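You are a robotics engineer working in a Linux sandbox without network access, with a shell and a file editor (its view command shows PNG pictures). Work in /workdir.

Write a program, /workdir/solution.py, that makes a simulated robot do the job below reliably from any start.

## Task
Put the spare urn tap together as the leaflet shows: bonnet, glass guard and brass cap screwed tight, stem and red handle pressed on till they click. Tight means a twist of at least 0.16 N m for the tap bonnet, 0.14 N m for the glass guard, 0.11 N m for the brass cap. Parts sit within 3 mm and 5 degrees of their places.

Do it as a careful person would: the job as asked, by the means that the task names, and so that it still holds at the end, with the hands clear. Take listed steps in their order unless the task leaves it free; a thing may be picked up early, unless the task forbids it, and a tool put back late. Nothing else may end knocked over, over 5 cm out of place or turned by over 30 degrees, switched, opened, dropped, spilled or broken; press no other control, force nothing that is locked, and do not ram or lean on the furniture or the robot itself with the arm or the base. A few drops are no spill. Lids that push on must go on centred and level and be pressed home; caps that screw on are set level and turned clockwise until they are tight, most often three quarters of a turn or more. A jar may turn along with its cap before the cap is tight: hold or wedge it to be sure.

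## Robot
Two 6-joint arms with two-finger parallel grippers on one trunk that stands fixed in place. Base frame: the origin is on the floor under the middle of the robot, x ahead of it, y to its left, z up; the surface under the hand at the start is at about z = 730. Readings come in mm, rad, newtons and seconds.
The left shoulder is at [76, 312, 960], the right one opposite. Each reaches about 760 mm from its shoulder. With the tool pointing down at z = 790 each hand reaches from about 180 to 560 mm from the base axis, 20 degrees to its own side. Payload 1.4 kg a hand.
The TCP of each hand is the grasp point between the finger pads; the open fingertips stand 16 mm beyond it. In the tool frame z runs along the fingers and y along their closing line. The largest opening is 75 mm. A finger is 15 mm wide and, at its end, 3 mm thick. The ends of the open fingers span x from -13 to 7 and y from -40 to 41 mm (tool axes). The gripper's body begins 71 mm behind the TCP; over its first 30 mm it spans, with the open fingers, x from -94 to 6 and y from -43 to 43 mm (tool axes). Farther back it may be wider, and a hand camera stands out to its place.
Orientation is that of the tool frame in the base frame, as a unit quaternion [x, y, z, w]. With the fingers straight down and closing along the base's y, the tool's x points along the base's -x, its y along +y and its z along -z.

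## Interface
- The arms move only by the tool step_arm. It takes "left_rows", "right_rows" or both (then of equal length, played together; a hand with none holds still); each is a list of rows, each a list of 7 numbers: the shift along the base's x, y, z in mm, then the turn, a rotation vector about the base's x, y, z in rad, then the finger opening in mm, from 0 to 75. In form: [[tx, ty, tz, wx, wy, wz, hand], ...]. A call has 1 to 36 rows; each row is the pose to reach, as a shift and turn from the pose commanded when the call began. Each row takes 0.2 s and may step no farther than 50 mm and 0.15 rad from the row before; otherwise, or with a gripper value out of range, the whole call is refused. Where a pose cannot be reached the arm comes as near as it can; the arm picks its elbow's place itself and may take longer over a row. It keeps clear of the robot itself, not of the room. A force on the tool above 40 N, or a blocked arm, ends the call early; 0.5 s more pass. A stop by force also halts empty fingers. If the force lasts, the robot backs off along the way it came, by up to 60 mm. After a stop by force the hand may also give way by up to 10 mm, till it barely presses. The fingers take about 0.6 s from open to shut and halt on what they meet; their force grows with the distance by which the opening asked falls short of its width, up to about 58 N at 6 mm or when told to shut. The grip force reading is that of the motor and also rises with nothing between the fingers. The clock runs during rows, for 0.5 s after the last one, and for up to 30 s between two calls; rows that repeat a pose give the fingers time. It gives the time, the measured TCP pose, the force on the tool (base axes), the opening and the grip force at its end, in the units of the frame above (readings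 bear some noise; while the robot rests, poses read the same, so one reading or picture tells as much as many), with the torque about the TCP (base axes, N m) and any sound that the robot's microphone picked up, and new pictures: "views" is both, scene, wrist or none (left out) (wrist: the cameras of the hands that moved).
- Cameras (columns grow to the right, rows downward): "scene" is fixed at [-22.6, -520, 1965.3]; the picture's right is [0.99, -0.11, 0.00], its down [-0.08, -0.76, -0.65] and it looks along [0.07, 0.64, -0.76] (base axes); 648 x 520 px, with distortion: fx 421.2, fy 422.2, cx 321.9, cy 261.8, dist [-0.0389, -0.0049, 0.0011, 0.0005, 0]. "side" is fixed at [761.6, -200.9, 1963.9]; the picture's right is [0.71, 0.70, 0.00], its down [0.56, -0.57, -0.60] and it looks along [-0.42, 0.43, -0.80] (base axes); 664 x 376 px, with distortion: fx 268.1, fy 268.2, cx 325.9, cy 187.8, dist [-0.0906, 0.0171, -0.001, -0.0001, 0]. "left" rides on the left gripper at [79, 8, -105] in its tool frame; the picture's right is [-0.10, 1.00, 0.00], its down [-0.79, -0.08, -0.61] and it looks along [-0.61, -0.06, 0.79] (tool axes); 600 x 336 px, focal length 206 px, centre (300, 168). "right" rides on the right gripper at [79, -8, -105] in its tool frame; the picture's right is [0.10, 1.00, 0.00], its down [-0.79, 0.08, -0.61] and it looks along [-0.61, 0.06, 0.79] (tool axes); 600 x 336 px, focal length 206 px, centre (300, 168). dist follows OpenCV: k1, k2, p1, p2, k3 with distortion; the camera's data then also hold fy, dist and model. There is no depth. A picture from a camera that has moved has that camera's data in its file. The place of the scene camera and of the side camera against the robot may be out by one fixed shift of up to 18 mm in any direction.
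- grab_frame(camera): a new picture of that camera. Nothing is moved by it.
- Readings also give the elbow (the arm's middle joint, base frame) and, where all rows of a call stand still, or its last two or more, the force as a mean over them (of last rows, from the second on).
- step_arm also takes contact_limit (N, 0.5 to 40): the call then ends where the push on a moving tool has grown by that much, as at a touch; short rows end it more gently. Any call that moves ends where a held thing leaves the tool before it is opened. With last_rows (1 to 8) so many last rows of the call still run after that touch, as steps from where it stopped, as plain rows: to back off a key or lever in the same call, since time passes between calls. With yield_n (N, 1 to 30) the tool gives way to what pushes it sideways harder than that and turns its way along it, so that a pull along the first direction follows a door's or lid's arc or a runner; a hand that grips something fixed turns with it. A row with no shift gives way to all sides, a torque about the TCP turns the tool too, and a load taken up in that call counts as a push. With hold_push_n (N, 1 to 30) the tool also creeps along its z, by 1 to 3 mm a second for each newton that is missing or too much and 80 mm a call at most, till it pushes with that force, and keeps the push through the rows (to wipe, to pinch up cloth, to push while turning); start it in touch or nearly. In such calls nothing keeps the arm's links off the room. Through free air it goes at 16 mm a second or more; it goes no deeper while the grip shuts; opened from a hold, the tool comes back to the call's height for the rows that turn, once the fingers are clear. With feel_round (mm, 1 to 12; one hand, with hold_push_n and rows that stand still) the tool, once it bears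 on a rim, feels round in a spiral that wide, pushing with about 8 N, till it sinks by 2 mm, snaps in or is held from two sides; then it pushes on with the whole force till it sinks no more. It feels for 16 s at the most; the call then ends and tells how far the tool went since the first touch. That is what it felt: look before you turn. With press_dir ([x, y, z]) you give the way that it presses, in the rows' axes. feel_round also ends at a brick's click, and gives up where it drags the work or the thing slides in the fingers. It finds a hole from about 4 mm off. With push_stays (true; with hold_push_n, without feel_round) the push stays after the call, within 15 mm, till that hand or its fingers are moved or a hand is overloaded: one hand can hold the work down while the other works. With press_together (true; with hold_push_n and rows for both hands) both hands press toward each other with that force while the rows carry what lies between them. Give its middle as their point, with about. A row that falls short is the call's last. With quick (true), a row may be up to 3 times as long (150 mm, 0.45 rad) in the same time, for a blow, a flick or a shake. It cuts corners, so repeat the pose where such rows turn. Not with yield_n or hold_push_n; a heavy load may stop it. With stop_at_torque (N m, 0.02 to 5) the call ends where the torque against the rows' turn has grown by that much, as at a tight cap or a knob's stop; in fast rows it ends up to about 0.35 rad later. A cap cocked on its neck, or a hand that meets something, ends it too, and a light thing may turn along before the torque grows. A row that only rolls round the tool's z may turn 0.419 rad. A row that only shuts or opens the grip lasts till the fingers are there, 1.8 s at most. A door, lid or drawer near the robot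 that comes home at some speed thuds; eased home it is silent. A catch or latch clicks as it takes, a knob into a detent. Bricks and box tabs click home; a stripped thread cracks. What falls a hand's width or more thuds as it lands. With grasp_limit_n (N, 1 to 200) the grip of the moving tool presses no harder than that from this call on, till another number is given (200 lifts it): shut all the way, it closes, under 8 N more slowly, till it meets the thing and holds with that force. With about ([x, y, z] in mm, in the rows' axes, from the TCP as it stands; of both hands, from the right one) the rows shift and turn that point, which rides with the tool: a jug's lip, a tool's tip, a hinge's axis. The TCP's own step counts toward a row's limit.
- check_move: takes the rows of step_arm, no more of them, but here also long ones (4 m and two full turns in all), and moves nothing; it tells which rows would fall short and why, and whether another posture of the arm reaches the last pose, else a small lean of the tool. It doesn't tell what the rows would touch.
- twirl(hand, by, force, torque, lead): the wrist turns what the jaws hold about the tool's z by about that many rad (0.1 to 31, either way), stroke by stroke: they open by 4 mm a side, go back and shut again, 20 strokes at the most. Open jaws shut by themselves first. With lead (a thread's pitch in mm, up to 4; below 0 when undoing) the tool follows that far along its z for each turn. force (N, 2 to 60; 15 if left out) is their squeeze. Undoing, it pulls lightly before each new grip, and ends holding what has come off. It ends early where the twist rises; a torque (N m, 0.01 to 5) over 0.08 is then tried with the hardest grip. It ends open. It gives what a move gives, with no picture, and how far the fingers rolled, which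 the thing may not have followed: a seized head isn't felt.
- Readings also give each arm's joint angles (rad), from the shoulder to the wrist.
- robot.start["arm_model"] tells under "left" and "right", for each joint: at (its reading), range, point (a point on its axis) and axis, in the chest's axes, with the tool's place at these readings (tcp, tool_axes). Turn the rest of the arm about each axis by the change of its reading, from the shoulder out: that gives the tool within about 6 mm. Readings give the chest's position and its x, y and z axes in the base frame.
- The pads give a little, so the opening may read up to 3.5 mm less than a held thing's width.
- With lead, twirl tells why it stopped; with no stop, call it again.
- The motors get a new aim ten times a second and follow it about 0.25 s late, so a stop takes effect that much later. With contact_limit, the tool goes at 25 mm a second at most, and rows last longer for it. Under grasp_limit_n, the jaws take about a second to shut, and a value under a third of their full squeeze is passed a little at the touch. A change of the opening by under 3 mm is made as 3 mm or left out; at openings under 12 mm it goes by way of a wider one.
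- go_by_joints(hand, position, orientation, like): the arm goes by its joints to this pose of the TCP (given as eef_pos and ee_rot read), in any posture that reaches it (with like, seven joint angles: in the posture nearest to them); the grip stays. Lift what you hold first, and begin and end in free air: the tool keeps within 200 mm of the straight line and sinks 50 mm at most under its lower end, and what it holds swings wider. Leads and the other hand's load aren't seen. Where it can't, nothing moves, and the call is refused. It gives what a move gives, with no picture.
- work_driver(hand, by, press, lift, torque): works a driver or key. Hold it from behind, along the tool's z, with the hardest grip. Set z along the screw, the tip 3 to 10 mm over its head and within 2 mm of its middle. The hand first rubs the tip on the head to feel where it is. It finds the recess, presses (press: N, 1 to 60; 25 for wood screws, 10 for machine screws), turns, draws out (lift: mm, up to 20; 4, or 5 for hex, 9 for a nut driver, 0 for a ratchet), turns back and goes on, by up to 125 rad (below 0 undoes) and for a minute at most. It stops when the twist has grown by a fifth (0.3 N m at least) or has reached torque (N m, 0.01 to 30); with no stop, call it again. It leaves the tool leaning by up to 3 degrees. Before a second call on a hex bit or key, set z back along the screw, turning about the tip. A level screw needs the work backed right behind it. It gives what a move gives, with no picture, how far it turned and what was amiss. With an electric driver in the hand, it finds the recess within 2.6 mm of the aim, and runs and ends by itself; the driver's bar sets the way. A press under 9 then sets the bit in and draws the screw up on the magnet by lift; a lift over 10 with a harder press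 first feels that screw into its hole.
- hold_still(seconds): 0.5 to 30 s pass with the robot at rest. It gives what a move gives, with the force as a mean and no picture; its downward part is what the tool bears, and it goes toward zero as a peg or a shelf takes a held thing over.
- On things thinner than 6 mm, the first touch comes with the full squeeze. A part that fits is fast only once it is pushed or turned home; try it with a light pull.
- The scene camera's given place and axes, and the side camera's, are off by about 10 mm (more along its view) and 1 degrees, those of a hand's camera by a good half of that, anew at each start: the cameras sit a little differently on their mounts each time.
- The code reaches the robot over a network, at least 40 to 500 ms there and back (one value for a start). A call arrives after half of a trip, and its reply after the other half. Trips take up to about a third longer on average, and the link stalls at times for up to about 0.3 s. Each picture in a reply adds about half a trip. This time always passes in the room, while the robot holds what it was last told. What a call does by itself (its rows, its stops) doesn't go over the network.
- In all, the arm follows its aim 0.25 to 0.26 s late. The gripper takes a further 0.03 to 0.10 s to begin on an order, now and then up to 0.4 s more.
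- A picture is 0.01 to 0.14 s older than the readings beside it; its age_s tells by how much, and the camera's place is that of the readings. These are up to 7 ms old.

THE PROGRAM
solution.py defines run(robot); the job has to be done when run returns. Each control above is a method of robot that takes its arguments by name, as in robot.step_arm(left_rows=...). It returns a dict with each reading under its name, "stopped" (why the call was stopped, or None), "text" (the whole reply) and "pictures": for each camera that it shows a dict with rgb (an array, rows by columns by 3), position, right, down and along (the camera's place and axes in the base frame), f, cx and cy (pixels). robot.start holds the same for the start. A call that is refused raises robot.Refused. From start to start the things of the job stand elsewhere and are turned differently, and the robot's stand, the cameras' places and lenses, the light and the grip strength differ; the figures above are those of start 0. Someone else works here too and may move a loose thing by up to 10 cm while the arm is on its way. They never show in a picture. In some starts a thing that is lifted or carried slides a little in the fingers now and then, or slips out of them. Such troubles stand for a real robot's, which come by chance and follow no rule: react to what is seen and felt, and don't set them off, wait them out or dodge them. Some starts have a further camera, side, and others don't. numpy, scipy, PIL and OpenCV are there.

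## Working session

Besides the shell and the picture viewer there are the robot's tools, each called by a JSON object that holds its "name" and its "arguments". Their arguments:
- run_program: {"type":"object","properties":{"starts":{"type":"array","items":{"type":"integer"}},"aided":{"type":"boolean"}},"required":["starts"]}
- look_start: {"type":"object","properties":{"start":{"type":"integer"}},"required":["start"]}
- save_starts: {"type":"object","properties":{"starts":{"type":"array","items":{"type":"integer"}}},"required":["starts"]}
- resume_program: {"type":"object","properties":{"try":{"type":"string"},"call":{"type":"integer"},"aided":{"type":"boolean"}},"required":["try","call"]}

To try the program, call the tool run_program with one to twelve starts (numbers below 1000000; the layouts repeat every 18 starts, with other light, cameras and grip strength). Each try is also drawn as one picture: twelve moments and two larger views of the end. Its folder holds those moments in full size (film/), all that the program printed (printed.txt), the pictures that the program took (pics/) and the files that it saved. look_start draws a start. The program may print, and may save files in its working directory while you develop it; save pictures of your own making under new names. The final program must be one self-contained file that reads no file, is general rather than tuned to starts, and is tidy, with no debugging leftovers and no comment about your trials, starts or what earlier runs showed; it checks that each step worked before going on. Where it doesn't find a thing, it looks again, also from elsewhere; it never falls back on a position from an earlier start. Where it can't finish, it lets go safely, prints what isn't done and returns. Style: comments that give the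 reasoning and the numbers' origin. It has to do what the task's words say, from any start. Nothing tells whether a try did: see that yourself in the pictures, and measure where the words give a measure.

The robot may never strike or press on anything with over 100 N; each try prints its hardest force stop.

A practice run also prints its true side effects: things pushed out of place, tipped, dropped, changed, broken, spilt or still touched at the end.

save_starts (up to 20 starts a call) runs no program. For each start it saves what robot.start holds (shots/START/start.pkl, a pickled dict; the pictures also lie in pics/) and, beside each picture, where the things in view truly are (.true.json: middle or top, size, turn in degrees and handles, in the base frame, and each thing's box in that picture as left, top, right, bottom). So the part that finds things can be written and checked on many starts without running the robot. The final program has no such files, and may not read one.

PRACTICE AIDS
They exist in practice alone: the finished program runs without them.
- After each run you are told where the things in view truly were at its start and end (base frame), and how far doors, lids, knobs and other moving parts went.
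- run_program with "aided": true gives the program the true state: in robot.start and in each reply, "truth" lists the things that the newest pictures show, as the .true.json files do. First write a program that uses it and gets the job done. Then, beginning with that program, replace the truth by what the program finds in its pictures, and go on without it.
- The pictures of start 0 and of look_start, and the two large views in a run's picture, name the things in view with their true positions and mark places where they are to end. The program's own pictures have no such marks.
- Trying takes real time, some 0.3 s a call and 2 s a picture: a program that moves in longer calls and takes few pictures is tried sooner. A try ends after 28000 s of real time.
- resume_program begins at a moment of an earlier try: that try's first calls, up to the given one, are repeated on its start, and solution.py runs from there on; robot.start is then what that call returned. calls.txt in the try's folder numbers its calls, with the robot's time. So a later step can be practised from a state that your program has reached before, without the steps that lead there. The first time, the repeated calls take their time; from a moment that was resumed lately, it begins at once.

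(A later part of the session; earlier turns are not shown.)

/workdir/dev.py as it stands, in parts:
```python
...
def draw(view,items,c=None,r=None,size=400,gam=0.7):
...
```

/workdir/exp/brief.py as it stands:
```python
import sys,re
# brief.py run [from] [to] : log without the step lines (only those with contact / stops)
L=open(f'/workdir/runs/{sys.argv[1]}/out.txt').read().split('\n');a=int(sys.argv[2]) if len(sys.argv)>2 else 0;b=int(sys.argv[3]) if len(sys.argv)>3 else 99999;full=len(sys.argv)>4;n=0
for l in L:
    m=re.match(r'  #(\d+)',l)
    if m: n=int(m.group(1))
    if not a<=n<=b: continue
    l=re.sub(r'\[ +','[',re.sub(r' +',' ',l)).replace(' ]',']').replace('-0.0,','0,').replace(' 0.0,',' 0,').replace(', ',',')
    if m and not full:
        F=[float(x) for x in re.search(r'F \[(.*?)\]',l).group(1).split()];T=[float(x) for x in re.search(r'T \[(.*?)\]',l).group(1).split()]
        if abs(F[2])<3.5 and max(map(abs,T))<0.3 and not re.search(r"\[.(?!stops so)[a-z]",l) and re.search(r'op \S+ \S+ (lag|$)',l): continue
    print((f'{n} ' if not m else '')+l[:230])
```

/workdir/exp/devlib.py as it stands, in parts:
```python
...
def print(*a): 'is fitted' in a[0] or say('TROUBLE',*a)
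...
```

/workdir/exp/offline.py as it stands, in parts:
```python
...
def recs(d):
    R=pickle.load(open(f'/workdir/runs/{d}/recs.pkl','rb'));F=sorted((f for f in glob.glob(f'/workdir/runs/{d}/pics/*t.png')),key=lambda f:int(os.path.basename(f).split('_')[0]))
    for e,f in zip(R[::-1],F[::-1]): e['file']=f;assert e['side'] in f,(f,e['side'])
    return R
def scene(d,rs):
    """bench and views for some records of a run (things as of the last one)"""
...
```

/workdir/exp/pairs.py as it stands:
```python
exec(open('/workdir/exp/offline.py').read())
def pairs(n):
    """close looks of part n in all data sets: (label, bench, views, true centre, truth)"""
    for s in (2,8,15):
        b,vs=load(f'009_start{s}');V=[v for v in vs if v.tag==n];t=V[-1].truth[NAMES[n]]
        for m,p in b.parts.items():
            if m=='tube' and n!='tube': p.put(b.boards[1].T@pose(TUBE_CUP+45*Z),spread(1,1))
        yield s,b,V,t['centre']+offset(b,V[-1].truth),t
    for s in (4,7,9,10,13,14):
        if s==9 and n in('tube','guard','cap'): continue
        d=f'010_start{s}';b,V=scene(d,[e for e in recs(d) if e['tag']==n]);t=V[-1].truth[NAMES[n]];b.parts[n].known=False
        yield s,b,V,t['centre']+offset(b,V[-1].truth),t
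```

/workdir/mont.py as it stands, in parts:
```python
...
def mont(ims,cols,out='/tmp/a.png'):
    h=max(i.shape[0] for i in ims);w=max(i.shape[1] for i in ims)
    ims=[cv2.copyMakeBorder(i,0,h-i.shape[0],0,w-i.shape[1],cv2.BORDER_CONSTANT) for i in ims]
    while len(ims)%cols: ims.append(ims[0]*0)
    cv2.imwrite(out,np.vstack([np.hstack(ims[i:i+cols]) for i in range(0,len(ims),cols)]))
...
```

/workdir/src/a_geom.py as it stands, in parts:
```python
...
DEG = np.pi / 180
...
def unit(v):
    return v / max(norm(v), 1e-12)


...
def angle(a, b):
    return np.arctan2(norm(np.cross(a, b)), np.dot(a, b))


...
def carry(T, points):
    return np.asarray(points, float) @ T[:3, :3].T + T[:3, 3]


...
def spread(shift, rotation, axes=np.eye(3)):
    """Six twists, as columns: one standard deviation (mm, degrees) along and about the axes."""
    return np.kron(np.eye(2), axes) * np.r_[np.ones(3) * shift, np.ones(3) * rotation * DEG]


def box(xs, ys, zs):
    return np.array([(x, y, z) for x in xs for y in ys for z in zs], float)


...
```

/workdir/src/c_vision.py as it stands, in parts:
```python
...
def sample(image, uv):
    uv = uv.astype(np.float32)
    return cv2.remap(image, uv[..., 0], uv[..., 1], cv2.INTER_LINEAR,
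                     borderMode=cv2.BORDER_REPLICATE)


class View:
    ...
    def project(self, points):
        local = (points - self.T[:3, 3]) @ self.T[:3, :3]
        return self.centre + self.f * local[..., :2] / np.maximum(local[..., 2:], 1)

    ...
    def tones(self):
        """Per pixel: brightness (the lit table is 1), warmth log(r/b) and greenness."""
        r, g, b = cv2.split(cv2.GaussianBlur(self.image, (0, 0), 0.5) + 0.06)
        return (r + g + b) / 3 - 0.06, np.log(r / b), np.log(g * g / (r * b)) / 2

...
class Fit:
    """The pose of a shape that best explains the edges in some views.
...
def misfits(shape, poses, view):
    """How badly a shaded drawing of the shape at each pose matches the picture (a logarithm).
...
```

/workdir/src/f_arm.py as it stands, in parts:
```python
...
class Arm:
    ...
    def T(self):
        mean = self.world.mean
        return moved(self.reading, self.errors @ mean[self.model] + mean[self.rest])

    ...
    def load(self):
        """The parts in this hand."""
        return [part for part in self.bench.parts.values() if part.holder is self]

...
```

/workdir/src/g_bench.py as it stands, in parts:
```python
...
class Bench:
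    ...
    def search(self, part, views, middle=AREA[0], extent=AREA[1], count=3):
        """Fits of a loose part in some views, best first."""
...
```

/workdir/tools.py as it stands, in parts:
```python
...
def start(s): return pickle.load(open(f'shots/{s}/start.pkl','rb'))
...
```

View /tmp/a.png

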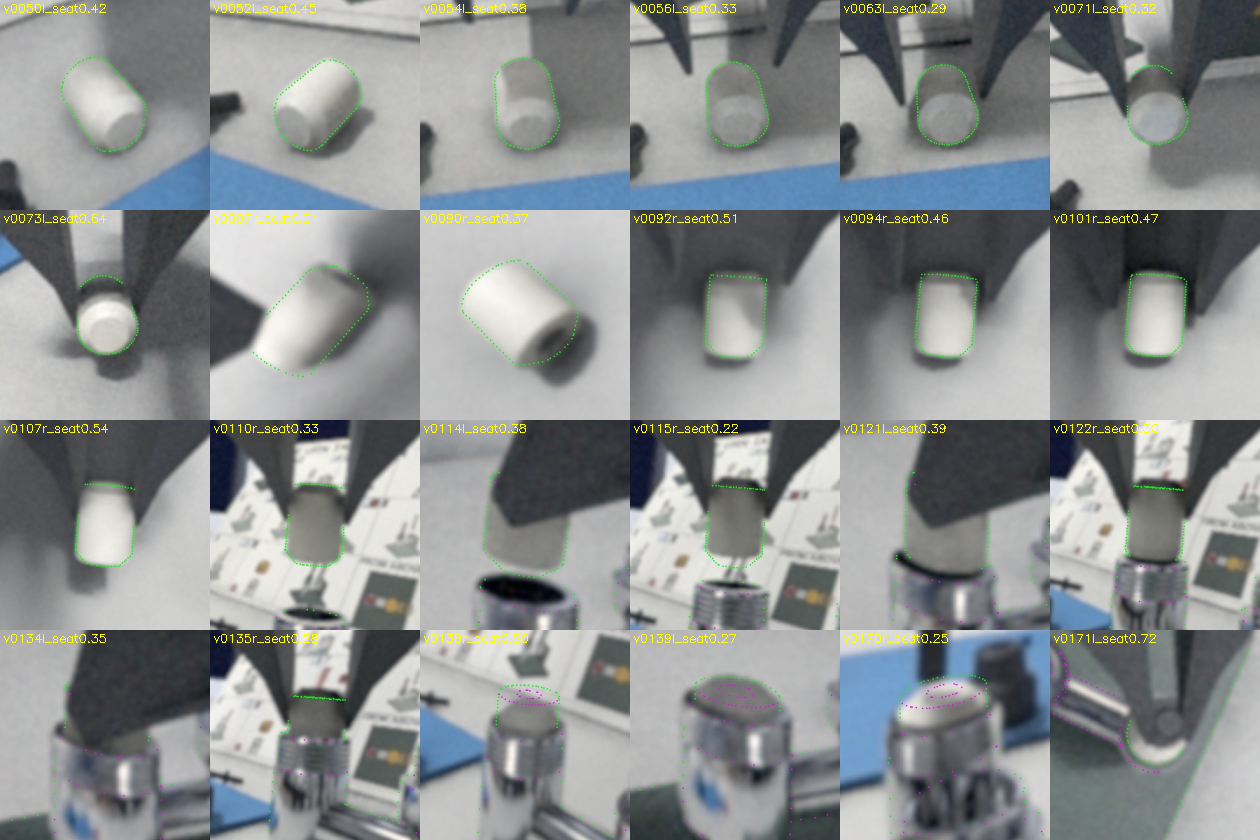

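```bash
cd /workdir; cat exp/offline.py; ls exp; ls runs/021_start2/pics | head -5; du -sh runs; df -h . | tail -1
```

```text
exec(open('/workdir/dev.py').read())
NAMES={'seat':'silicone seat','stem':'tap stem','spring':'tap spring','bonnet':'tap bonnet','handle':'red tap handle','bush':'rubber bush','tube':'sight glass tube','guard':'glass guard','cap':'brass cap','stand':'tap service stand'}
class Fake:
    def __init__(s,st): s.start=st
def load(d,name='views.pkl'):
    D=pickle.load(open(f'/workdir/runs/{d}/{name}','rb'));b=Bench(Fake(start(0)))
    b.stand.put(D['stand'],spread(.1,.01))
    for t,T in zip(b.boards,D['boards']): t.put(T,spread(.1,.01))
    vs=[];cache={}
    for e in D['views']:
        v=View(e['pic'],e['T']);v.camera=Thing(b.world,'view',None) if len(vs)<20 else type('C',(),{})()
        if len(vs)<20: v.camera.put(e['T'],spread(.4,.1))
        else: v.camera.T=e['T']
        v.hands=[]
        for so,T in e['hands']:
            k=(len(so),so[0][1].tobytes())
            if k not in cache: cache[k]=Shape(so)
            v.hands.append((cache[k],T))
        v.truth,v.side,v.n,v.tag=e['truth'],e['side'],e['n'],e['tag'];v.arm=0;b.stage(v);vs.append(v)
    return b,vs
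def offset(b,tr):
    t=tr[NAMES['stand']];return carry(b.stand.T,[0,3,46])-t['centre']
S7=[1,2,3,5,6,8,10,11,13,14,15,16]
cv2.setNumThreads(0)
def recs(d):
    R=pickle.load(open(f'/workdir/runs/{d}/recs.pkl','rb'));F=sorted((f for f in glob.glob(f'/workdir/runs/{d}/pics/*t.png')),key=lambda f:int(os.path.basename(f).split('_')[0]))
    for e,f in zip(R[::-1],F[::-1]): e['file']=f;assert e['side'] in f,(f,e['side'])
    return R
def scene(d,rs):
    """bench and views for some records of a run (things as of the last one)"""
    b=Bench(Fake(start(0)));vs=[]
    for k,t in enumerate([*b.boards,b.stand,*b.parts.values()]):
        e=rs[-1]['things'].get(t.name+str(k)*(t.name=='board'))
        if e: t.put(e[0],spread(.1,.01))
    for e in rs:
        v=View({**e['pic'],'rgb':cv2.imread(e['file'])[...,::-1]},e['T']);v.camera=Thing(b.world,'view',None);v.camera.put(e['T'],spread(.3,.07))
        v.hands=[(gripper(e['hands'][0][0]),e['hands'][0][1]),(bulk(e['hands'][1][0]),e['hands'][1][1])];v.truth,v.side,v.n,v.tag=e['truth'],e['side'],e['n'],e['tag'];v.arm=0;vs.append(b.stage(v))
    return b,vs
def ck(d,name):
    """bench from a checkpoint"""
    D=pickle.load(open(f'/workdir/runs/{d}/ck_{name}.pkl','rb'));b=Bench(Fake(D['start']));th=b.world.things
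    for t,(nm,slot,local,known,h,leads) in zip(th,D['things']):
        t.slot,t.local,t.known,t.leads=slot,local,known,leads;t.holder=None if h is None else b.arms[h[1]] if h[0]=='a' else th[h[1]]
    b.world.mean,b.world.cov=D['mean'],D['cov']
    for a,(aim,reading,ordered) in zip(b.arms,D['arms']): a.aim,a.reading,a.ordered,a.opening=aim,reading,ordered,ordered;a.errors=a.chain.error_twists(reading)
    b.cameras=[th[k] for k in D['views']];b.last_view=View(D['start']['pictures']['left'],np.eye(4));b.truth=D['truth'];return b
def alpha(g): return round(np.arctan2(-g.held[0,2],-g.held[2,2])/DEG)
all.py
brief.py
cams_all.py
devlib.py
e1.py
e10.py
e11.py
e12.py
e2.py
e3.py
e4.py
e5.py
e6.py
e7.py
e8.py
e9.py
errmodel.py
ev.sh
learn2.py
learn_board.py
learn_fingers.py
learn_parts.py
learn_stand.py
lib0.py
offline.py
pairs.py
survey0.py
t_close.py
t_detect.py
t_lag.py
t_lag2.py
t_plan.py
t_show.py
t_sup.py
000_left.json
000_left.png
000_right.json
000_right.png
000_scene.json
2.5G	runs
/dev/vda        252G  4.0G   78G   5% /
```

```bash
cd /workdir; export OMP_NUM_THREADS=1; cat > exp/t_id.py <<'E'
exec(open('/workdir/exp/offline.py').read())
import sys
d,name=sys.argv[1:3];ns=list(map(int,sys.argv[3:]))
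R=recs(d);rs=[e for e in R if e['n'] in ns];b,vs=scene(d,rs);part=b.parts[name];mid=part.place
fits=b.search(part,vs,mid[:2],(40,40));poses=[f.T for f in fits]
C=np.array([misfits(part.shape,poses,v) for v in vs])
for f,c in zip(fits,C.T): print(f.T[:3,3].round(1),f.T[:3,2].round(2),round(f.support,2),c.round(2),c.sum().round(2))
E
python3 exp/t_id.py 021_start2 seat 87 90;  python3 exp/t_id.py 021_start2 seat 50 52
```

```text
[ 300.6 -173.4  738.8] [-0.48  0.88 -0.03] 0.35 [5.51 5.  ] 10.51
[ 299.  -172.7  740.6] [ 0.51 -0.86 -0.05] 0.34 [5.65 4.98] 10.63
[ 300.  -171.2  739.6] [ 0.73 -0.65 -0.2 ] 0.27 [5.67 5.69] 11.35
[ 298.7 -173.   742. ] [ 0.07 -0.99 -0.08] 0.25 [6.14 5.7 ] 11.84
[ 296.2 -169.7  741.4] [ 0.22 -0.07  0.97] 0.23 [6.73 6.39] 13.12
[648.8 185.9 740.8] [ 1.   -0.03  0.01] 0.42 [4.96 4.94] 9.91
[653.1 185.8 740.8] [-1.    0.03  0.  ] 0.41 [5.9  5.97] 11.87
[651.4 185.1 739.7] [-0.98 -0.04 -0.2 ] 0.33 [5.33 5.78] 11.11
[645.  186.6 742.8] [0.35 0.19 0.92] 0.27 [6.   6.01] 12.01
[663.1 185.6 740.7] [-1.    0.02  0.01] 0.25 [5.9  6.56] 12.46
```

```bash
cd /workdir; cat exp/t_close.py; ls runs; python3 - <<'E'
import json
t=json.load(open('/workdir/shots/2/pics/000_scene.true.json'))
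print(t if isinstance(t,dict) else t[1])
E
```

```text
exec(open('/workdir/exp/pairs.py').read())
import time
def detail(shape,T,V):
    got=tot=1e-9
    for v in V:
        e=Edges(shape,T,v,200);m=e.owners>=len(shape.solids)
        if m.sum()<3: continue
        o,s=e.measure(1.5);got+=(s*np.exp(-0.5*(o/0.8)**2))[m].sum()*e.step;tot+=m.sum()*e.step
    return got/tot
for n in sys.argv[1].split(','):
    ims=[]
    for s,b,V,c,t in pairs(n):
        V=V[:2]
        t0=time.time();p=b.parts[n];F=b.search(p,V,c[:2],(40,40));t1=time.time()
        F=[f for f in F if f.support>0.6*F[0].support][:5]
        M=np.array([misfits(p.shape,[f.T for f in F],v) for v in V]);M=np.log(M/M.min(1,keepdims=True));m=M.sum(0);k=np.argmin(m)
        print(n,s,'T',t['tilt'],' | '.join(f"{'*' if j==k else ''}{f.support:.2f} m{m[j]-m[k]:.2f} d{detail(p.shape,f.T,V):.2f} t{angle(f.T[:3,2],Z)/DEG:.0f} a{angle(f.T[:3,2],F[k].T[:3,2])/DEG:.0f} e{norm(f.T[:3,3]-c):.0f}" for j,f in enumerate(F[:3])),flush=True)
        ims+=[draw(v,[(p.shape,F[k].T)],c,p.shape.radius*1.2+5,190) for v in V]
    mont(ims,8,f'/tmp/{n}.png')
002_start0
003_start0
003_start13
003_start2
003_start4
003_start7
003_start9
004_start0
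005_start0
006_start0
007_start1
007_start10
007_start11
007_start13
007_start14
007_start15
007_start16
007_start2
007_start3
007_start5
007_start6
007_start8
008_start3
008_start5
008_start8
009_start10
009_start13
009_start14
009_start15
009_start2
009_start31
009_start4
009_start7
009_start8
009_start9
010_start10
010_start13
010_start14
010_start4
010_start7
010_start9
011_start0
011_start10
011_start3
011_start8
012_start0
012_start10
012_start3
012_start8
013_start0
013_start10
013_start3
013_start8
014_start10
015_start10
016_start0
016_start10
016_start3
016_start8
017_start11
017_start3
017_start8
018_start3
018_start8
019_start3
019_start8
020_start0
020_start1
020_start2
020_start4
021_start0
021_start1
021_start2
021_start4
{'time_s': 0.0, 'things': [{'name': 'tap service stand', 'centre': [511.0, -40.0, 776.0], 'size': [140.0, 128.0, 92.0], 'yaw': -180.0, 'tilt': 0, 'foot_top_z': [730.0, 822.0], 'box': [440, 275, 475, 311]}, {'name': 'silicone seat', 'centre': [648.0, 185.0, 740.0], 'size': [21.0, 21.0, 28.0], 'yaw': -92.0, 'tilt': 90, 'foot_top_z': [728.0, 753.0], 'box': [438, 259, 445, 265]}, {'name': 'tap spring', 'centre': [439.0, 235.0, 746.0], 'size': [14.0, 14.0, 16.0], 'yaw': -30.0, 'tilt': 0, 'foot_top_z': [738.0, 754.0]}, {'name': 'rubber bush', 'centre': [586.0, -255.0, 745.0], 'size': [20.0, 20.0, 14.0], 'yaw': 91.0, 'tilt': 0, 'foot_top_z': [738.0, 752.0]}, {'name': 'sight glass tube', 'centre': [473.0, -290.0, 783.0], 'size': [13.0, 13.0, 90.0], 'yaw': -90.0, 'tilt': 0, 'foot_top_z': [738.0, 828.0], 'box': [514, 314, 524, 331]}, {'name': 'tap stem', 'centre': [623.0, 232.0, 741.0], 'size': [16.0, 16.0, 57.0], 'yaw': -56.0, 'tilt': 76, 'foot_top_z': [725.0, 756.0]}, {'name': 'tap bonnet', 'centre': [545.0, 146.0, 758.0], 'size': [36.0, 36.0, 40.0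], 'yaw': 8.0, 'tilt': 0, 'foot_top_z': [738.0, 778.0], 'box': [430, 265, 438, 276]}, {'name': 'red tap handle', 'centre': [411.0, 126.0, 743.0], 'size': [18.0, 16.0, 56.0], 'yaw': -122.0, 'tilt': 107, 'foot_top_z': [727.0, 758.0], 'box': [410, 282, 424, 288]}, {'name': 'glass guard', 'centre': [512.0, -340.0, 748.0], 'size': [31.0, 31.0, 97.0], 'yaw': -77.0, 'tilt': 98, 'foot_top_z': [723.0, 774.0], 'box': [528, 323, 541, 349]}, {'name': 'brass cap', 'centre': [620.0, -181.0, 744.0], 'size': [32.0, 32.0, 16.0], 'yaw': 165.0, 'tilt': 24, 'foot_top_z': [728.0, 760.0], 'box': [504, 299, 514, 306]}, {'name': 'first tap parts board', 'centre': [518.0, 200.0, 740.0], 'size': [160.0, 200.0, 20.0], 'yaw': -90.0, 'tilt': 0, 'foot_top_z': [730.0, 750.0], 'box': [392, 257, 448, 287]}, {'name': 'second tap parts board', 'centre': [518.0, -250.0, 744.0], 'size': [160.0, 200.0, 28.0], 'yaw': -90.0, 'tilt': 0, 'foot_top_z': [730.0, 758.0], 'box': [487, 304, 545, 349]}]}
```

```bash
cd /workdir; export OMP_NUM_THREADS=1; cat > exp/t_id.py <<'E'
exec(open('/workdir/exp/offline.py').read())
import sys,re
def events(prefixes,names):
    for d in sorted(sum((glob.glob(f'/workdir/runs/{p}*/recs.pkl') for p in prefixes),[])):
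        d=d.split('/')[-2];name=None;R=None
        for l in open(f'/workdir/runs/{d}/out.txt'):
            m=re.match(r'\s+sight \w (\w+)',l)
            if m: name=m[1]
            m=re.match(r'EV #(\d+) located',l)
            if m and name in names:
                R=R or recs(d);rs=[e for e in R if e['n']<=int(m[1])][-2:]
                b,vs=scene(d,rs);yield d,name,int(m[1]),b,vs
if __name__=='__main__':
  for d,name,n,b,vs in events(sys.argv[1].split(','),sys.argv[2].split(',')):
    part=b.parts[name]
    if not part.known: continue
    mid=part.place;z=part.T[:3,2]
    fits=b.search(part,vs,mid[:2],(40,40))
    fits=[f for f in fits[:6] if f.support>0.6*fits[0].support]
    if not fits: continue
    same=np.array([f.T[:3,2]@z>0 for f in fits]);out=[]
    for mode in (0,1):
        C=0
        for v in vs:
            P=[Fit(part.shape,[v],f.T,spread(1.5,np.array([3,3,1]),f.T[:3,:3]),reaches=(3,2,1.5,1.5)).T if mode else f.T for f in fits]
            C=C+misfits(part.shape,P,v)
        C=C-[2*f.support for f in fits]
        out.append(np.r_[C[~same],99].min()-np.r_[C[same],99].min())
    print(d,name,n,f'tilt{angle(z,Z)/DEG:.0f} sup{fits[0].support:.2f}',np.round(out,2),flush=True)
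E
python3 exp/t_id.py 016,017,020,021 seat,bush,cap,handle
```

```text
016_start0 seat 53 tilt1 sup0.94 [2.91 2.89]
016_start10 seat 52 tilt1 sup0.91 [2.92 2.72]
016_start10 handle 507 tilt96 sup0.77 [1.71 1.64]
016_start10 handle 543 tilt95 sup0.83 [2.21 2.24]
016_start3 bush 52 tilt1 sup0.91 [4.   4.16]
016_start8 bush 52 tilt1 sup0.87 [4.6  4.73]
016_start8 bush 75 tilt1 sup0.89 [4.37 4.5 ]
016_start8 bush 96 tilt1 sup0.89 [3.82 4.03]
017_start11 bush 88 tilt1 sup0.85 [2.15 3.17]
017_start11 cap 459 tilt1 sup0.78 [0.61 0.48]
017_start3 bush 85 tilt1 sup0.88 [4.12 4.17]
017_start3 cap 368 tilt0 sup0.79 [0.71 0.66]
017_start8 bush 90 tilt1 sup0.87 [4.37 4.58]
017_start8 cap 421 tilt1 sup0.70 [1.61 1.67]
020_start0 seat 53 tilt1 sup0.94 [2.73 2.77]
020_start1 seat 81 tilt1 sup0.90 [2.97 2.82]
020_start2 seat 52 tilt94 sup0.41 [1.17 1.05]
020_start2 seat 128 tilt94 sup0.45 [0.46 0.48]
020_start4 seat 114 tilt90 sup0.57 [0.41 0.43]
021_start0 seat 52 tilt1 sup0.94 [2.81 2.78]
021_start0 handle 442 tilt84 sup0.84 [2.01 1.95]
021_start0 handle 497 tilt94 sup0.87 [2.13 2.09]
021_start0 bush 620 tilt1 sup0.79 [3.23 3.35]
021_start0 cap 943 tilt3 sup0.62 [1.72 1.74]
021_start1 seat 52 tilt0 sup0.77 [2.41 2.36]
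021_start1 handle 439 tilt97 sup0.76 [1.27 1.28]
021_start1 handle 478 tilt95 sup0.86 [1.49 1.45]
021_start1 bush 603 tilt1 sup0.83 [3.89 3.76]
021_start1 cap 875 tilt1 sup0.78 [1.47 1.49]
021_start2 seat 52 tilt90 sup0.42 [1.39 1.37]
021_start2 seat 90 tilt94 sup0.35 [0.13 0.1 ]
021_start4 seat 52 tilt91 sup0.58 [0.16 0.19]
021_start4 handle 423 tilt95 sup0.69 [1.05 0.97]
021_start4 handle 467 tilt95 sup0.73 [1.41 1.28]
021_start4 bush 585 tilt1 sup0.82 [4.34 4.49]
021_start4 cap 892 tilt1 sup0.83 [1.28 1.02]
```

```bash
cd /workdir; export OMP_NUM_THREADS=1; cat > exp/t_hole.py <<'E'
exec(open('/workdir/exp/t_id.py').read().split("if __name__")[0])
def pit(view,T,z,radius):
    a=np.arange(8)*np.pi/4;ring=np.c_[np.cos(a),np.sin(a),0*a]
    best=-9
    for off in box((-2,-1,0,1,2),(-2,-1,0,1,2),(-1.5,0,1.5)):
        c=off+z*Z
        inner=sample(view.tones[0],view.project(carry(T,c+0.4*radius*ring))[None]).mean()
        outer=sample(view.tones[0],view.project(carry(T,c+(radius+2.5)*ring))[None])[0]
        best=max(best,np.log(np.sort(outer)[1]/inner))
    return best
ims=[]
for d,name,n,b,vs in events(sys.argv[1].split(','),['seat']):
    part=b.parts[name]
    if not part.known: continue
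    T=part.T
    R=recs(d);more=[e for e in R if n<e['n']<=n+5][:2];vs+=scene(d,more)[1]
    o=[]
    for v in vs:
        c=T[:3,2]@unit(v.T[:3,3]-T[:3,3]);s=np.sign(c)
        o.append(f'{c:+.2f}:{pit(v,T,14.1*s,4.3):.2f}');ims.append(draw(v,[],T[:3,3],22,130))
    print(d,n,*o)
mont(ims,8,'/tmp/a.png')
E
python3 exp/t_hole.py 016,020,021
```

```text
016_start0 53 +0.74:0.76 +0.79:0.82 +0.65:0.61 +0.59:0.43
016_start10 52 +0.80:1.00 +0.80:0.82 +0.52:0.43 +0.43:0.32
020_start0 53 +0.74:0.76 +0.79:0.83 +0.66:0.62 +0.60:0.47
020_start1 81 +0.79:1.26 +0.79:0.78 +0.54:0.44 +0.45:0.33
020_start2 52 -0.78:-0.04 -0.46:-0.14 -0.82:-0.08 -0.89:-0.06
020_start2 128 +0.54:0.88 -0.48:-0.08 +0.02:-0.09 +0.01:-0.13
020_start4 114 +0.32:0.39 +0.43:0.28 +0.91:0.82 +0.95:0.75
021_start0 52 +0.75:1.01 +0.79:0.81 +0.65:0.60 +0.59:0.39
021_start1 52 +0.80:0.82 +0.65:0.83 +0.54:0.51 +0.45:0.34
021_start2 52 -0.68:-0.09 -0.71:-0.04 -0.77:-0.05 -0.83:-0.05
021_start2 90 -0.30:-0.06 -0.55:0.46 +0.03:-0.11 +0.01:-0.06
021_start4 52 +0.52:0.45 +0.30:0.34 +0.91:0.32 +0.95:0.73
```

View /tmp/a.png

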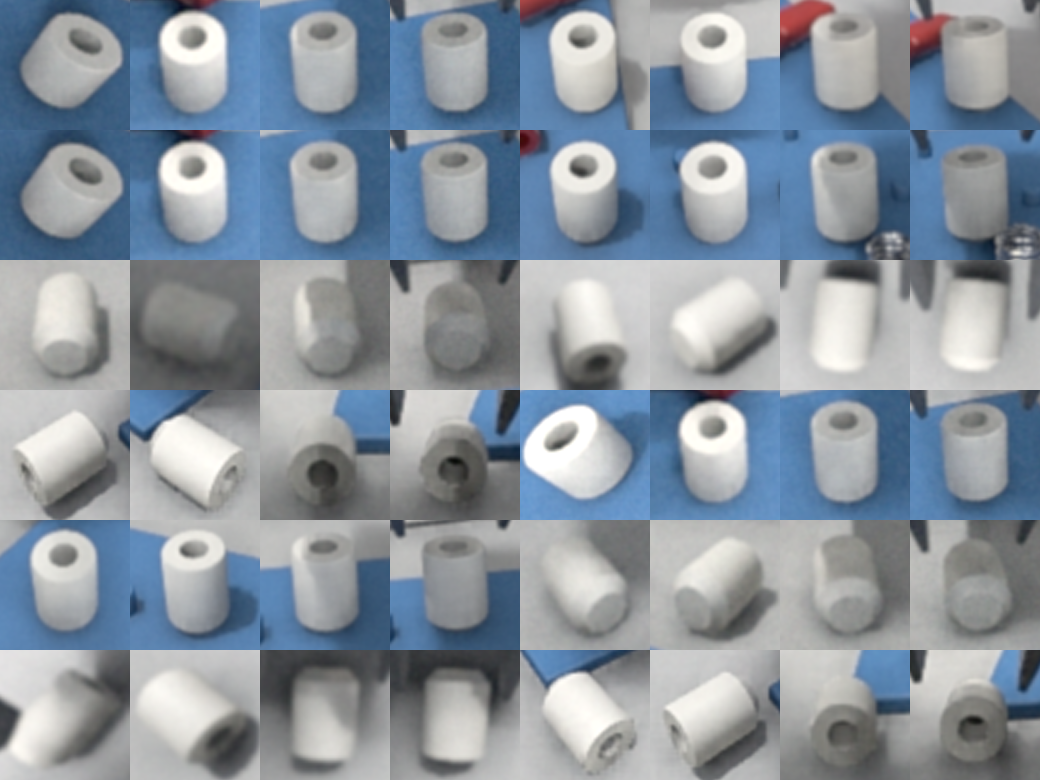

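```bash
cd /workdir; python3 exp/brief.py 021_start4 452 467 full | cut -c1-220 | grep -v sight; echo; python3 exp/brief.py 021_start4 726 742 full | cut -c1-200 | grep -v sight; echo;  python3 exp/brief.py 021_start2 355 362 full | cut -c1-260 | grep -v sight; tail -4 runs/021_start2/out.txt | cut -c1-200
```

```text
 #452 t639 step l (1,[0.0,0,1.5,0,0,0,0.0]) p [289.3 -194.3 764.6] F [-2.9 3.8 4.2] T [0.11 0.03 0.01] op 17.1 34.9 lag [0.5 0.3 0.5 0.2 0.5 -0.1]
 #453 t640 step l (1,[0.0,0,1.5,0,0,0,0.0]) p [289. -194.5 765.5] F [1.8 -3.7 3.3] T [0.21 0.08 0.01] op 17.1 35.2 lag [0.2 0.1 -0.1 0. 0.5 -0.1]
 #454 t641 step l (1,[0.0,0,1.5,0,0,0,0.0]) p [289.1 -194.6 765.8] F [2.2 -3.9 1.1] T [0.06 0.05 0.01] op 17.1 35.1 lag [0.3 -0. -1.3 0. 0.5 -0.1]
 #455 t642 step l (1,[0.0,0,0,0,0,0,26.1]) {'grasp_limit_n': 200} p [289.4 -195.7 766.1] F [-0.8 3.4 1.1] T [0. -0.02 0.] op 26.1 0.0 lag [0.6 -1.1 -1. -0.3 0.2 -0.2]
 #456 t644 step l (5,[-2.5,6.8,47.4,0,0,0,26.1]) p [287.6 -188.2 811.1] F [1.9 -5.7 -1.8] T [0.08 -0.04 0.02] op 26.1 0.0 lag [1.3 -0.4 -3.4 0. 0. -0.]
456 EV #456 laid
 #457 t648 step r (15,[180.2,199.3,-81.4,0.1,-0.1,1.5,44.0]) p [448.4 -178.4 844.8] F [-5.4 -0.4 0.7] T [-0.01 0. -0.04] op 44.0 0.0 lag [-2.5 1.4 -1.1 -0.7 0.5 0.4]
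457 TROUBLE Setback: the left arm has no free way.
 #459 t651 step r (9,[-51.7,-104.4,-0.2,0,0,-0.8,44.0]) p [396.9 -282.8 843.6] F [3.8 -0.1 -0.4] T [-0.02 0.02 0.03] op 44.0 0.0 lag [-2.3 1.5 -2.1 0. 1. 0.9]
 #461 t656 step l (22,[-13.3,572.1,112.0,0.3,0.3,1.0,26.1]) p [275. 383.9 925.4] F [1.8 0.9 -1.1] T [-0.01 -0.06 0.] op 26.1 0.0 lag [2. -0.4 -1.1 -0.2 -0. -0.1]
 #462 t659 step r (13,[-275.6,111.6,-5.5,-0.4,0.1,1.0,44.0]) p [196.6 -150.1 838.4] F [1.9 2.2 -1.1] T [0.03 0.01 0.01] op 44.0 0.1 ["right hand out of reach,approached as far as the arm can: row 9 (row 9: the arm would 
 #463 t660 step r (4,[-73.3,-22.2,1.8,-0.1,0,0.3,44.0]) p [196.2 -150.1 838.6] F [1.4 3. -0.5] T [0.03 -0.02 0.03] op 44.0 0.1 ["right hand out of reach,approached as far as the arm can: row 1 (row 1: the arm would meet 
463 TROUBLE Setback: the right arm was stopped on its way.
 #464 t663 step r (12,[102.5,-7.5,-33.3,0.4,-0.3,-1.0,44.0]) p [297.7 -160.3 805.3] F [1.6 1.3 -0.1] T [-0.08 0.02 0.02] op 44.0 0.2 lag [-1. -2.7 0. -0.5 0.3 0.1]
 #466 t667 step r (15,[1.5,3.2,-2.0,0,-0.2,-1.3,44.0]) p [300.7 -155.4 803.6] F [0.4 -0.3 -0.5] T [0.07 0.03 0.03] op 44.0 0.0 lag [0.4 -1. 0.3 0.2 0.4 0.2]
466 EV #467 located [301. -171. 737.] [-1.7 -0.1 -0.7] tilt95:95 z7
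466 EV #467 take r a60 [3. 0. 16.] w17 cost3.6

 #726 t966 step r (1,[0.3,-0.3,-0.6,0,0,0,33.1]) p [313.4 -307.5 748.6] F [3.5 -3.2 1.6] T [-0.07 0.08 0.06] op 33.0 0.1 lag [-1.6 -0.4 2.3 0.4 0.3 0.2]
 #727 t966 step r (1,[0.5,-0.5,-0.5,0,0,0,33.1]) p [313.5 -307.7 748.4] F [-2.3 2.2 2.] T [0.03 -0.06 0.01] op 33.0 0.4 lag [-2. -0.1 2.6 0.4 0.5 0.3]
 #728 t968 step r (1,[0.0,0,0,0,0,0,0.0]) {'grasp_limit_n': 35} p [313.7 -307. 748.3] F [-2.1 0.8 2.5] T [0.06 0.02 0.03] op 23.8 34.7 lag [-1.8 0.6 2.5 0.4 0.5 0.3]
 #729 t970 step r (5,[-1.6,0.7,37.5,0,0,0,0.0]) p [313.5 -308. 781.2] F [0.6 0.4 -2.2] T [0.01 0. -0.01] op 23.8 34.5 lag [-0.4 -1.1 -2.1 -0.1 -0. 0.]
 #731 t977 step r (30,[244.1,221.3,206.5,-0.6,-1.6,1.0,0.0]) p [555.1 -85.9 989.4] F [0.6 1. 0.9] T [0.01 0.08 0.02] op 23.8 35.6 lag [-2.9 -0.3 -0.4 -0.1 0.9 -0.2]
 #733 t978 step r (1,[-0.8,-0.2,-10.0,0,0,0,0.0]) p [554.4 -86.4 979.4] F [0.5 -0.6 1.7] T [-0.01 0.07 0.01] op 23.8 35.1 lag [-2.7 -0.6 -0.5 -0. 0.7 -0.3]
 #734 t979 step l (1,[0.0,0,0,0,0,0,0.0]) {'grasp_limit_n': 200} p [425.7 -46.1 910.1] F [-0.5 0. 0.6] T [0.01 0.02 0.05] op 0.0 44.7 lag [1.3 -1.2 -1.4 -0.2 -0. 0.1]
734 TROUBLE Setback: the left arm has no free way.
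 #735 t982 step r (3,[0,-0.1,9.9,0,0,0,0.0]) p [556.6 -86. 987.3] F [-0.7 -1.6 -2.6] T [0.05 -0.02 0.01] op 23.8 35.0 lag [-0.5 -0.2 -2.5 0.2 0.6 -0.3]
 #737 t983 step r (1,[-0.3,0,-9.9,0,0,0,0.0]) p [555.4 -87. 979.6] F [-0.2 -0.5 1.1] T [-0.01 0.08 0.01] op 23.8 34.8 lag [-1.5 -1.1 -0.3 0.1 0.8 -0.3]
 #738 t984 step l (1,[0.0,0,0,0,0,0,0.0]) {'grasp_limit_n': 200} p [425.7 -46.1 910.] F [-1.2 0.1 0.6] T [0.01 -0.03 0.02] op 0.0 45.2 lag [1.3 -1.2 -1.5 -0.2 0.1 -0.1]
 #739 t990 step l (25,[161.4,63.2,89.5,0.1,0.2,1.3,0.0]) p [586.9 17.5 999.] F [5.9 -3.5 0.6] T [0.04 0.02 -0.03] op 0.0 44.5 lag [1.1 -0.8 -2. -0.2 0. -0.5]
739 EV #739 observer 221 r a60 [3. 0. 11.] w25
 #742 t992 step r (1,[0.6,0.1,-2.1,0,0,0,0.0]) p [555.2 -86. 977.] F [-0.1 0.1 0.9] T [-0.02 0.06 -0.02] op 23.8 35.2 lag [-2.2 -0.2 -0.7 0.1 1. -0.4]

 #355 t478 step l (1,[0.0,0,1.5,0,0,0,0.0]) p [499.7 -19.9 882.9] F [-2.8 5.2 2.1] T [0.07 -0.07 0.] op 6.4 46.2 lag [4.2 2.1 8.9 0.8 -2.6 0.1]
 #356 t479 step l (1,[0.0,0,1.5,0,0,0,0.0]) p [499.8 -19.7 883.3] F [-2.7 4.5 2.2] T [0.06 -0.09 0.01] op 6.4 45.6 lag [4.3 2.3 7.8 0.8 -2.3 0.1]
 #357 t480 step l (1,[0.0,0,1.5,0,0,0,0.0]) p [499.6 -20. 883.6] F [-2.6 3.7 1.8] T [0.03 -0.09 0.04] op 6.4 45.9 lag [4.1 2. 6.6 0.5 -2.3 0.1]
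357 TROUBLE Setback: the stem does not go into its place.
 #360 t489 step l (20,[-35.0,46.1,11.0,-0.8,0.1,1.8,0.0]) p [500.2 -19. 937.4] F [-1.1 2. -1.] T [-0.01 -0.03 0.03] op 6.4 45.7 ['left hand out of reach,approached as far as the arm can: row 3 (row 3: the arm would meet the other 
 #361 t490 step l (20,[10.4,19.4,-25.9,0.1,-0.1,-2.0,0.0]) p [500.2 -17. 933.6] F [3. -4.2 -0.1] T [0.05 -0.02 0.] op 6.4 45.7 ['left hand out of reach,approached as far as the arm can: row 3 (row 3: joint 6 at its end (1 is at th
361 TROUBLE Setback: the left arm was stopped on its way.
 #362 t501 step l (18,[-32.0,47.7,-23.2,-0.9,0.2,1.7,0.0]) p [467.9 30.6 912.7] F [-3.7 2.6 0.2] T [0. -0.02 -0.03] op 6.4 46.0 lag [-0.3 -0.1 2.3 0. -0.7 0.]
  #1361 t1586 step l (19, [-139.2, 380.3, 54.6, -0.7, -0.1, 1.8, 0.0])  p [356.2 361.9 930.8] F [ 3.1 -0.5  0.2] T [ 0.05  0.04 -0.06] op 6.8 46.4   lag [-0.2 -1.7  1.1  0.3 -0.3 -0.2]
  #1362 t1588 step l (6, [-82.6, 20.1, -1.8, -0.2, -0.0, 0.5, 0.0])  p [273.3 383.1 929.5] F [2.5 0.5 0.7] T [-0.01 -0.03 -0.07] op 6.4 45.7   lag [-0.5 -0.6  1.6  0.6 -0.2 -0.1]
  #1363 t1591 step r (11, [-260.4, -205.3, 6.3, -0.2, 0.8, -0.6, 0.0])  p [ 272.5 -379.6  926.5] F [ 2.7 -1.4  0.8] T [ 0.   -0.03 -0.02] op 0.0 39.0   lag [ 1.3  0.7 -0.7  0.1 -0.3 -0.3]
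real 1913 cpu 122 MB 317
```

```bash
cd /workdir; grep -ah "out of reach" runs/0{09,1,2}*/out.txt | sed 's/.* p \[\(.*\)\] F .*approached as far as the arm can: /\1 /' | cut -c1-230 | tail -22; python3 - <<'E'
import pickle
s=pickle.load(open('/workdir/shots/0/start.pkl','rb'));print([k for k in s]);print({k:v for k,v in s['arm_model'].items() if k not in('left','right')}); print(s['arm_model']['left'].keys())
E
```

```text
449.2 332.1 827.9 row 11 (row 11: joint 4 at its end (1 is at the shoulder); short by 4.0 mm and 0.052 rad)'] lag [ 1.3 -1.  11.7  3.  -2.1  0. ]
447.6 331.6 825.5 row 1 (row 1: joint 4 at its end (1 is at the shoulder); short by 9.0 mm and 0.052 rad)'] lag [-0.1 -1.6  8.9  2.4 -2.   0.1]
446.7 333.3 816.3 row 16 (row 16: joint 4 at its end (1 is at the shoulder); short by 2.0 mm and 0.052 rad)'] lag [-0.7 -0.4 -0.1 -1.3 -2.  -2.7]
435.  327.  816.8 row 2 (row 2: joint 4 at its end (1 is at the shoulder); short by 24.0 mm and 0.0 rad)'] lag [-83.  341.  -57.9   0.1 100.3  35.6]
491.6 373.  914.1 row 5 (row 5: joint 4 at its end (1 is at the shoulder); short by 22.0 mm and 0.0 rad)'] lag [-61.7 273.2  16.  -36.6  71.2  77. ]
438.4 325.7 885.9 row 4 (row 4: joint 4 at its end (1 is at the shoulder); short by 4.0 mm and 0.0 rad)'] lag [-80.  343.1  10.5  -4.8  99.5  30. ]
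434.4 322.7 879.5 row 4 (row 4: joint 4 at its end (1 is at the shoulder); short by 8.0 mm and 0.017 rad)'] lag [-82.8 338.   11.7   3.2  98.4  35.9]
572.4  97.3 899.1 row 6 (row 6: the arm can't take that pose from this posture; short by 11.0 mm and 0.052 rad)"] lag [ 32.  -66.1 102.   -5.4 -12.8  14.1]
439.6 326.5 884.5 row 4 (row 4: joint 4 at its end (1 is at the shoulder); short by 5.0 mm and 0.0 rad)'] lag [-79.  341.1   9.7   1.3 100.4  34.2]
570.1 157.4 880.7 row 5 (row 5: the arm can't take that pose from this posture; short by 10.0 mm and 0.0 rad)"] lag [264.3 323.  111.7   6.8  -0.6  16.1]
 429.9 -124.4  937.1 row 7 (row 7: the arm can't take that pose from this posture; short by 23.0 mm and 0.0 rad)"] lag [ -85.2 -162.3   73.7    0.9    0.7   -3.8]
 294.7 -169.5  891.9 row 4 (row 4: the arm would meet the other arm; short by 5.0 mm and 0.0 rad)'] lag [  23.4 -551.1  -36.8   -9.5  -20.9  -57.3]
500.2 -19.  937.4 row 3 (row 3: the arm would meet the other arm; short by 5.0 mm and 0.0 rad)'] lag [  39.7  -43.1   49.5   49.2   -6.5 -100.7]
500.2 -17.  933.6 row 3 (row 3: joint 6 at its end (1 is at the shoulder); short by 2.0 mm and 0.087 rad)'] lag [-10.4 -17.4  22.1  -4.    5.8  99.6]
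 552.3  -55.  1123.4 row 17 (row 17: the arm can't take that pose from this posture; short by 20.0 mm and 0.07 rad)"] lag [-40.6   4.  240.9  -1.4  -1.8   3.7]
 196.6 -150.1  838.4 row 9 (row 9: the arm would meet the robot's body; short by 12.0 mm and 0.052 rad)"] lag [ 73.   22.5  -1.8   6.4   2.6 -18.3]
 196.2 -150.1  838.6 row 1 (row 1: the arm would meet the robot's body; short by 19.0 mm and 0.087 rad)"] lag [ 72.9  22.2  -1.6   6.5   2.6 -18.5]
['stopped', 'text', 'time_s', 'left_eef_pos', 'left_ee_rot', 'left_force', 'left_torque', 'left_opening', 'left_grasp_force', 'left_joint angles', 'left_elbow', 'right_eef_pos', 'right_ee_rot', 'right_force', 'right_torque', 'right_opening', 'right_grasp_force', 'right_joint angles', 'right_elbow', 'chest position', 'chest axes', 'pictures', 'arm_model']
{}
dict_keys(['at', 'range', 'point', 'axis', 'slides', 'tcp', 'tool_axes'])
```

View /workdir/start0/pics/000_side.png

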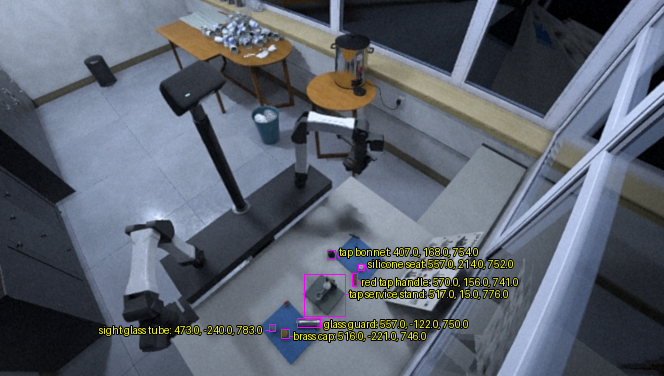

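```bash
cd /workdir; python3 - <<'E'
import json,numpy as np,cv2,pickle
c=json.load(open('start0/pics/000_side.json'));print(c)
s=pickle.load(open('/workdir/shots/0/start.pkl','rb'));print(s['arm_model']['left']['point'][:2])
p=s['pictures']['side'];K=np.array([[p['f'],0,p['cx']],[0,p['fy'],p['cy']],[0,0,1]]);R=np.array([p['right'],p['down'],p['along']]).T
for uv in ((330,180),(186,291),(303,165),(238,211),(302,183)):
    n=cv2.undistortPoints(np.array([[uv]],float),K,np.array(p['dist'],float))[0,0];r=R@np.r_[n,1]
    print(uv,[(np.array(p['position'])+r*(z-p['position'][2])/r[2]).round() for z in (850,890)])
E
```

```text
{'position': [761.6, -200.9, 1963.9], 'right': [0.7143, 0.6999, 0.0], 'down': [0.5621, -0.5736, -0.5958], 'along': [-0.417, 0.4256, -0.8031], 'f': 268.1, 'cx': 325.9, 'cy': 187.8, 'fy': 268.2, 'dist': [-0.0906, 0.0171, -0.001, -0.0001, 0], 'model': 'radial', 'age_s': 0.065}
[[60.0, 300.0, -40.9], [76.2, 311.7, 0.0]]
(330, 180) [array([163., 441., 850.]), array([184., 418., 890.])]
(186, 291) [array([ 142., -398.,  850.]), array([ 164., -391.,  890.])]
(303, 165) [array([-17., 413., 850.]), array([ 11., 391., 890.])]
(238, 211) [array([-26., -14., 850.]), array([  3., -21., 890.])]
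(302, 183) [array([ 72., 324., 850.]), array([ 96., 305., 890.])]
```

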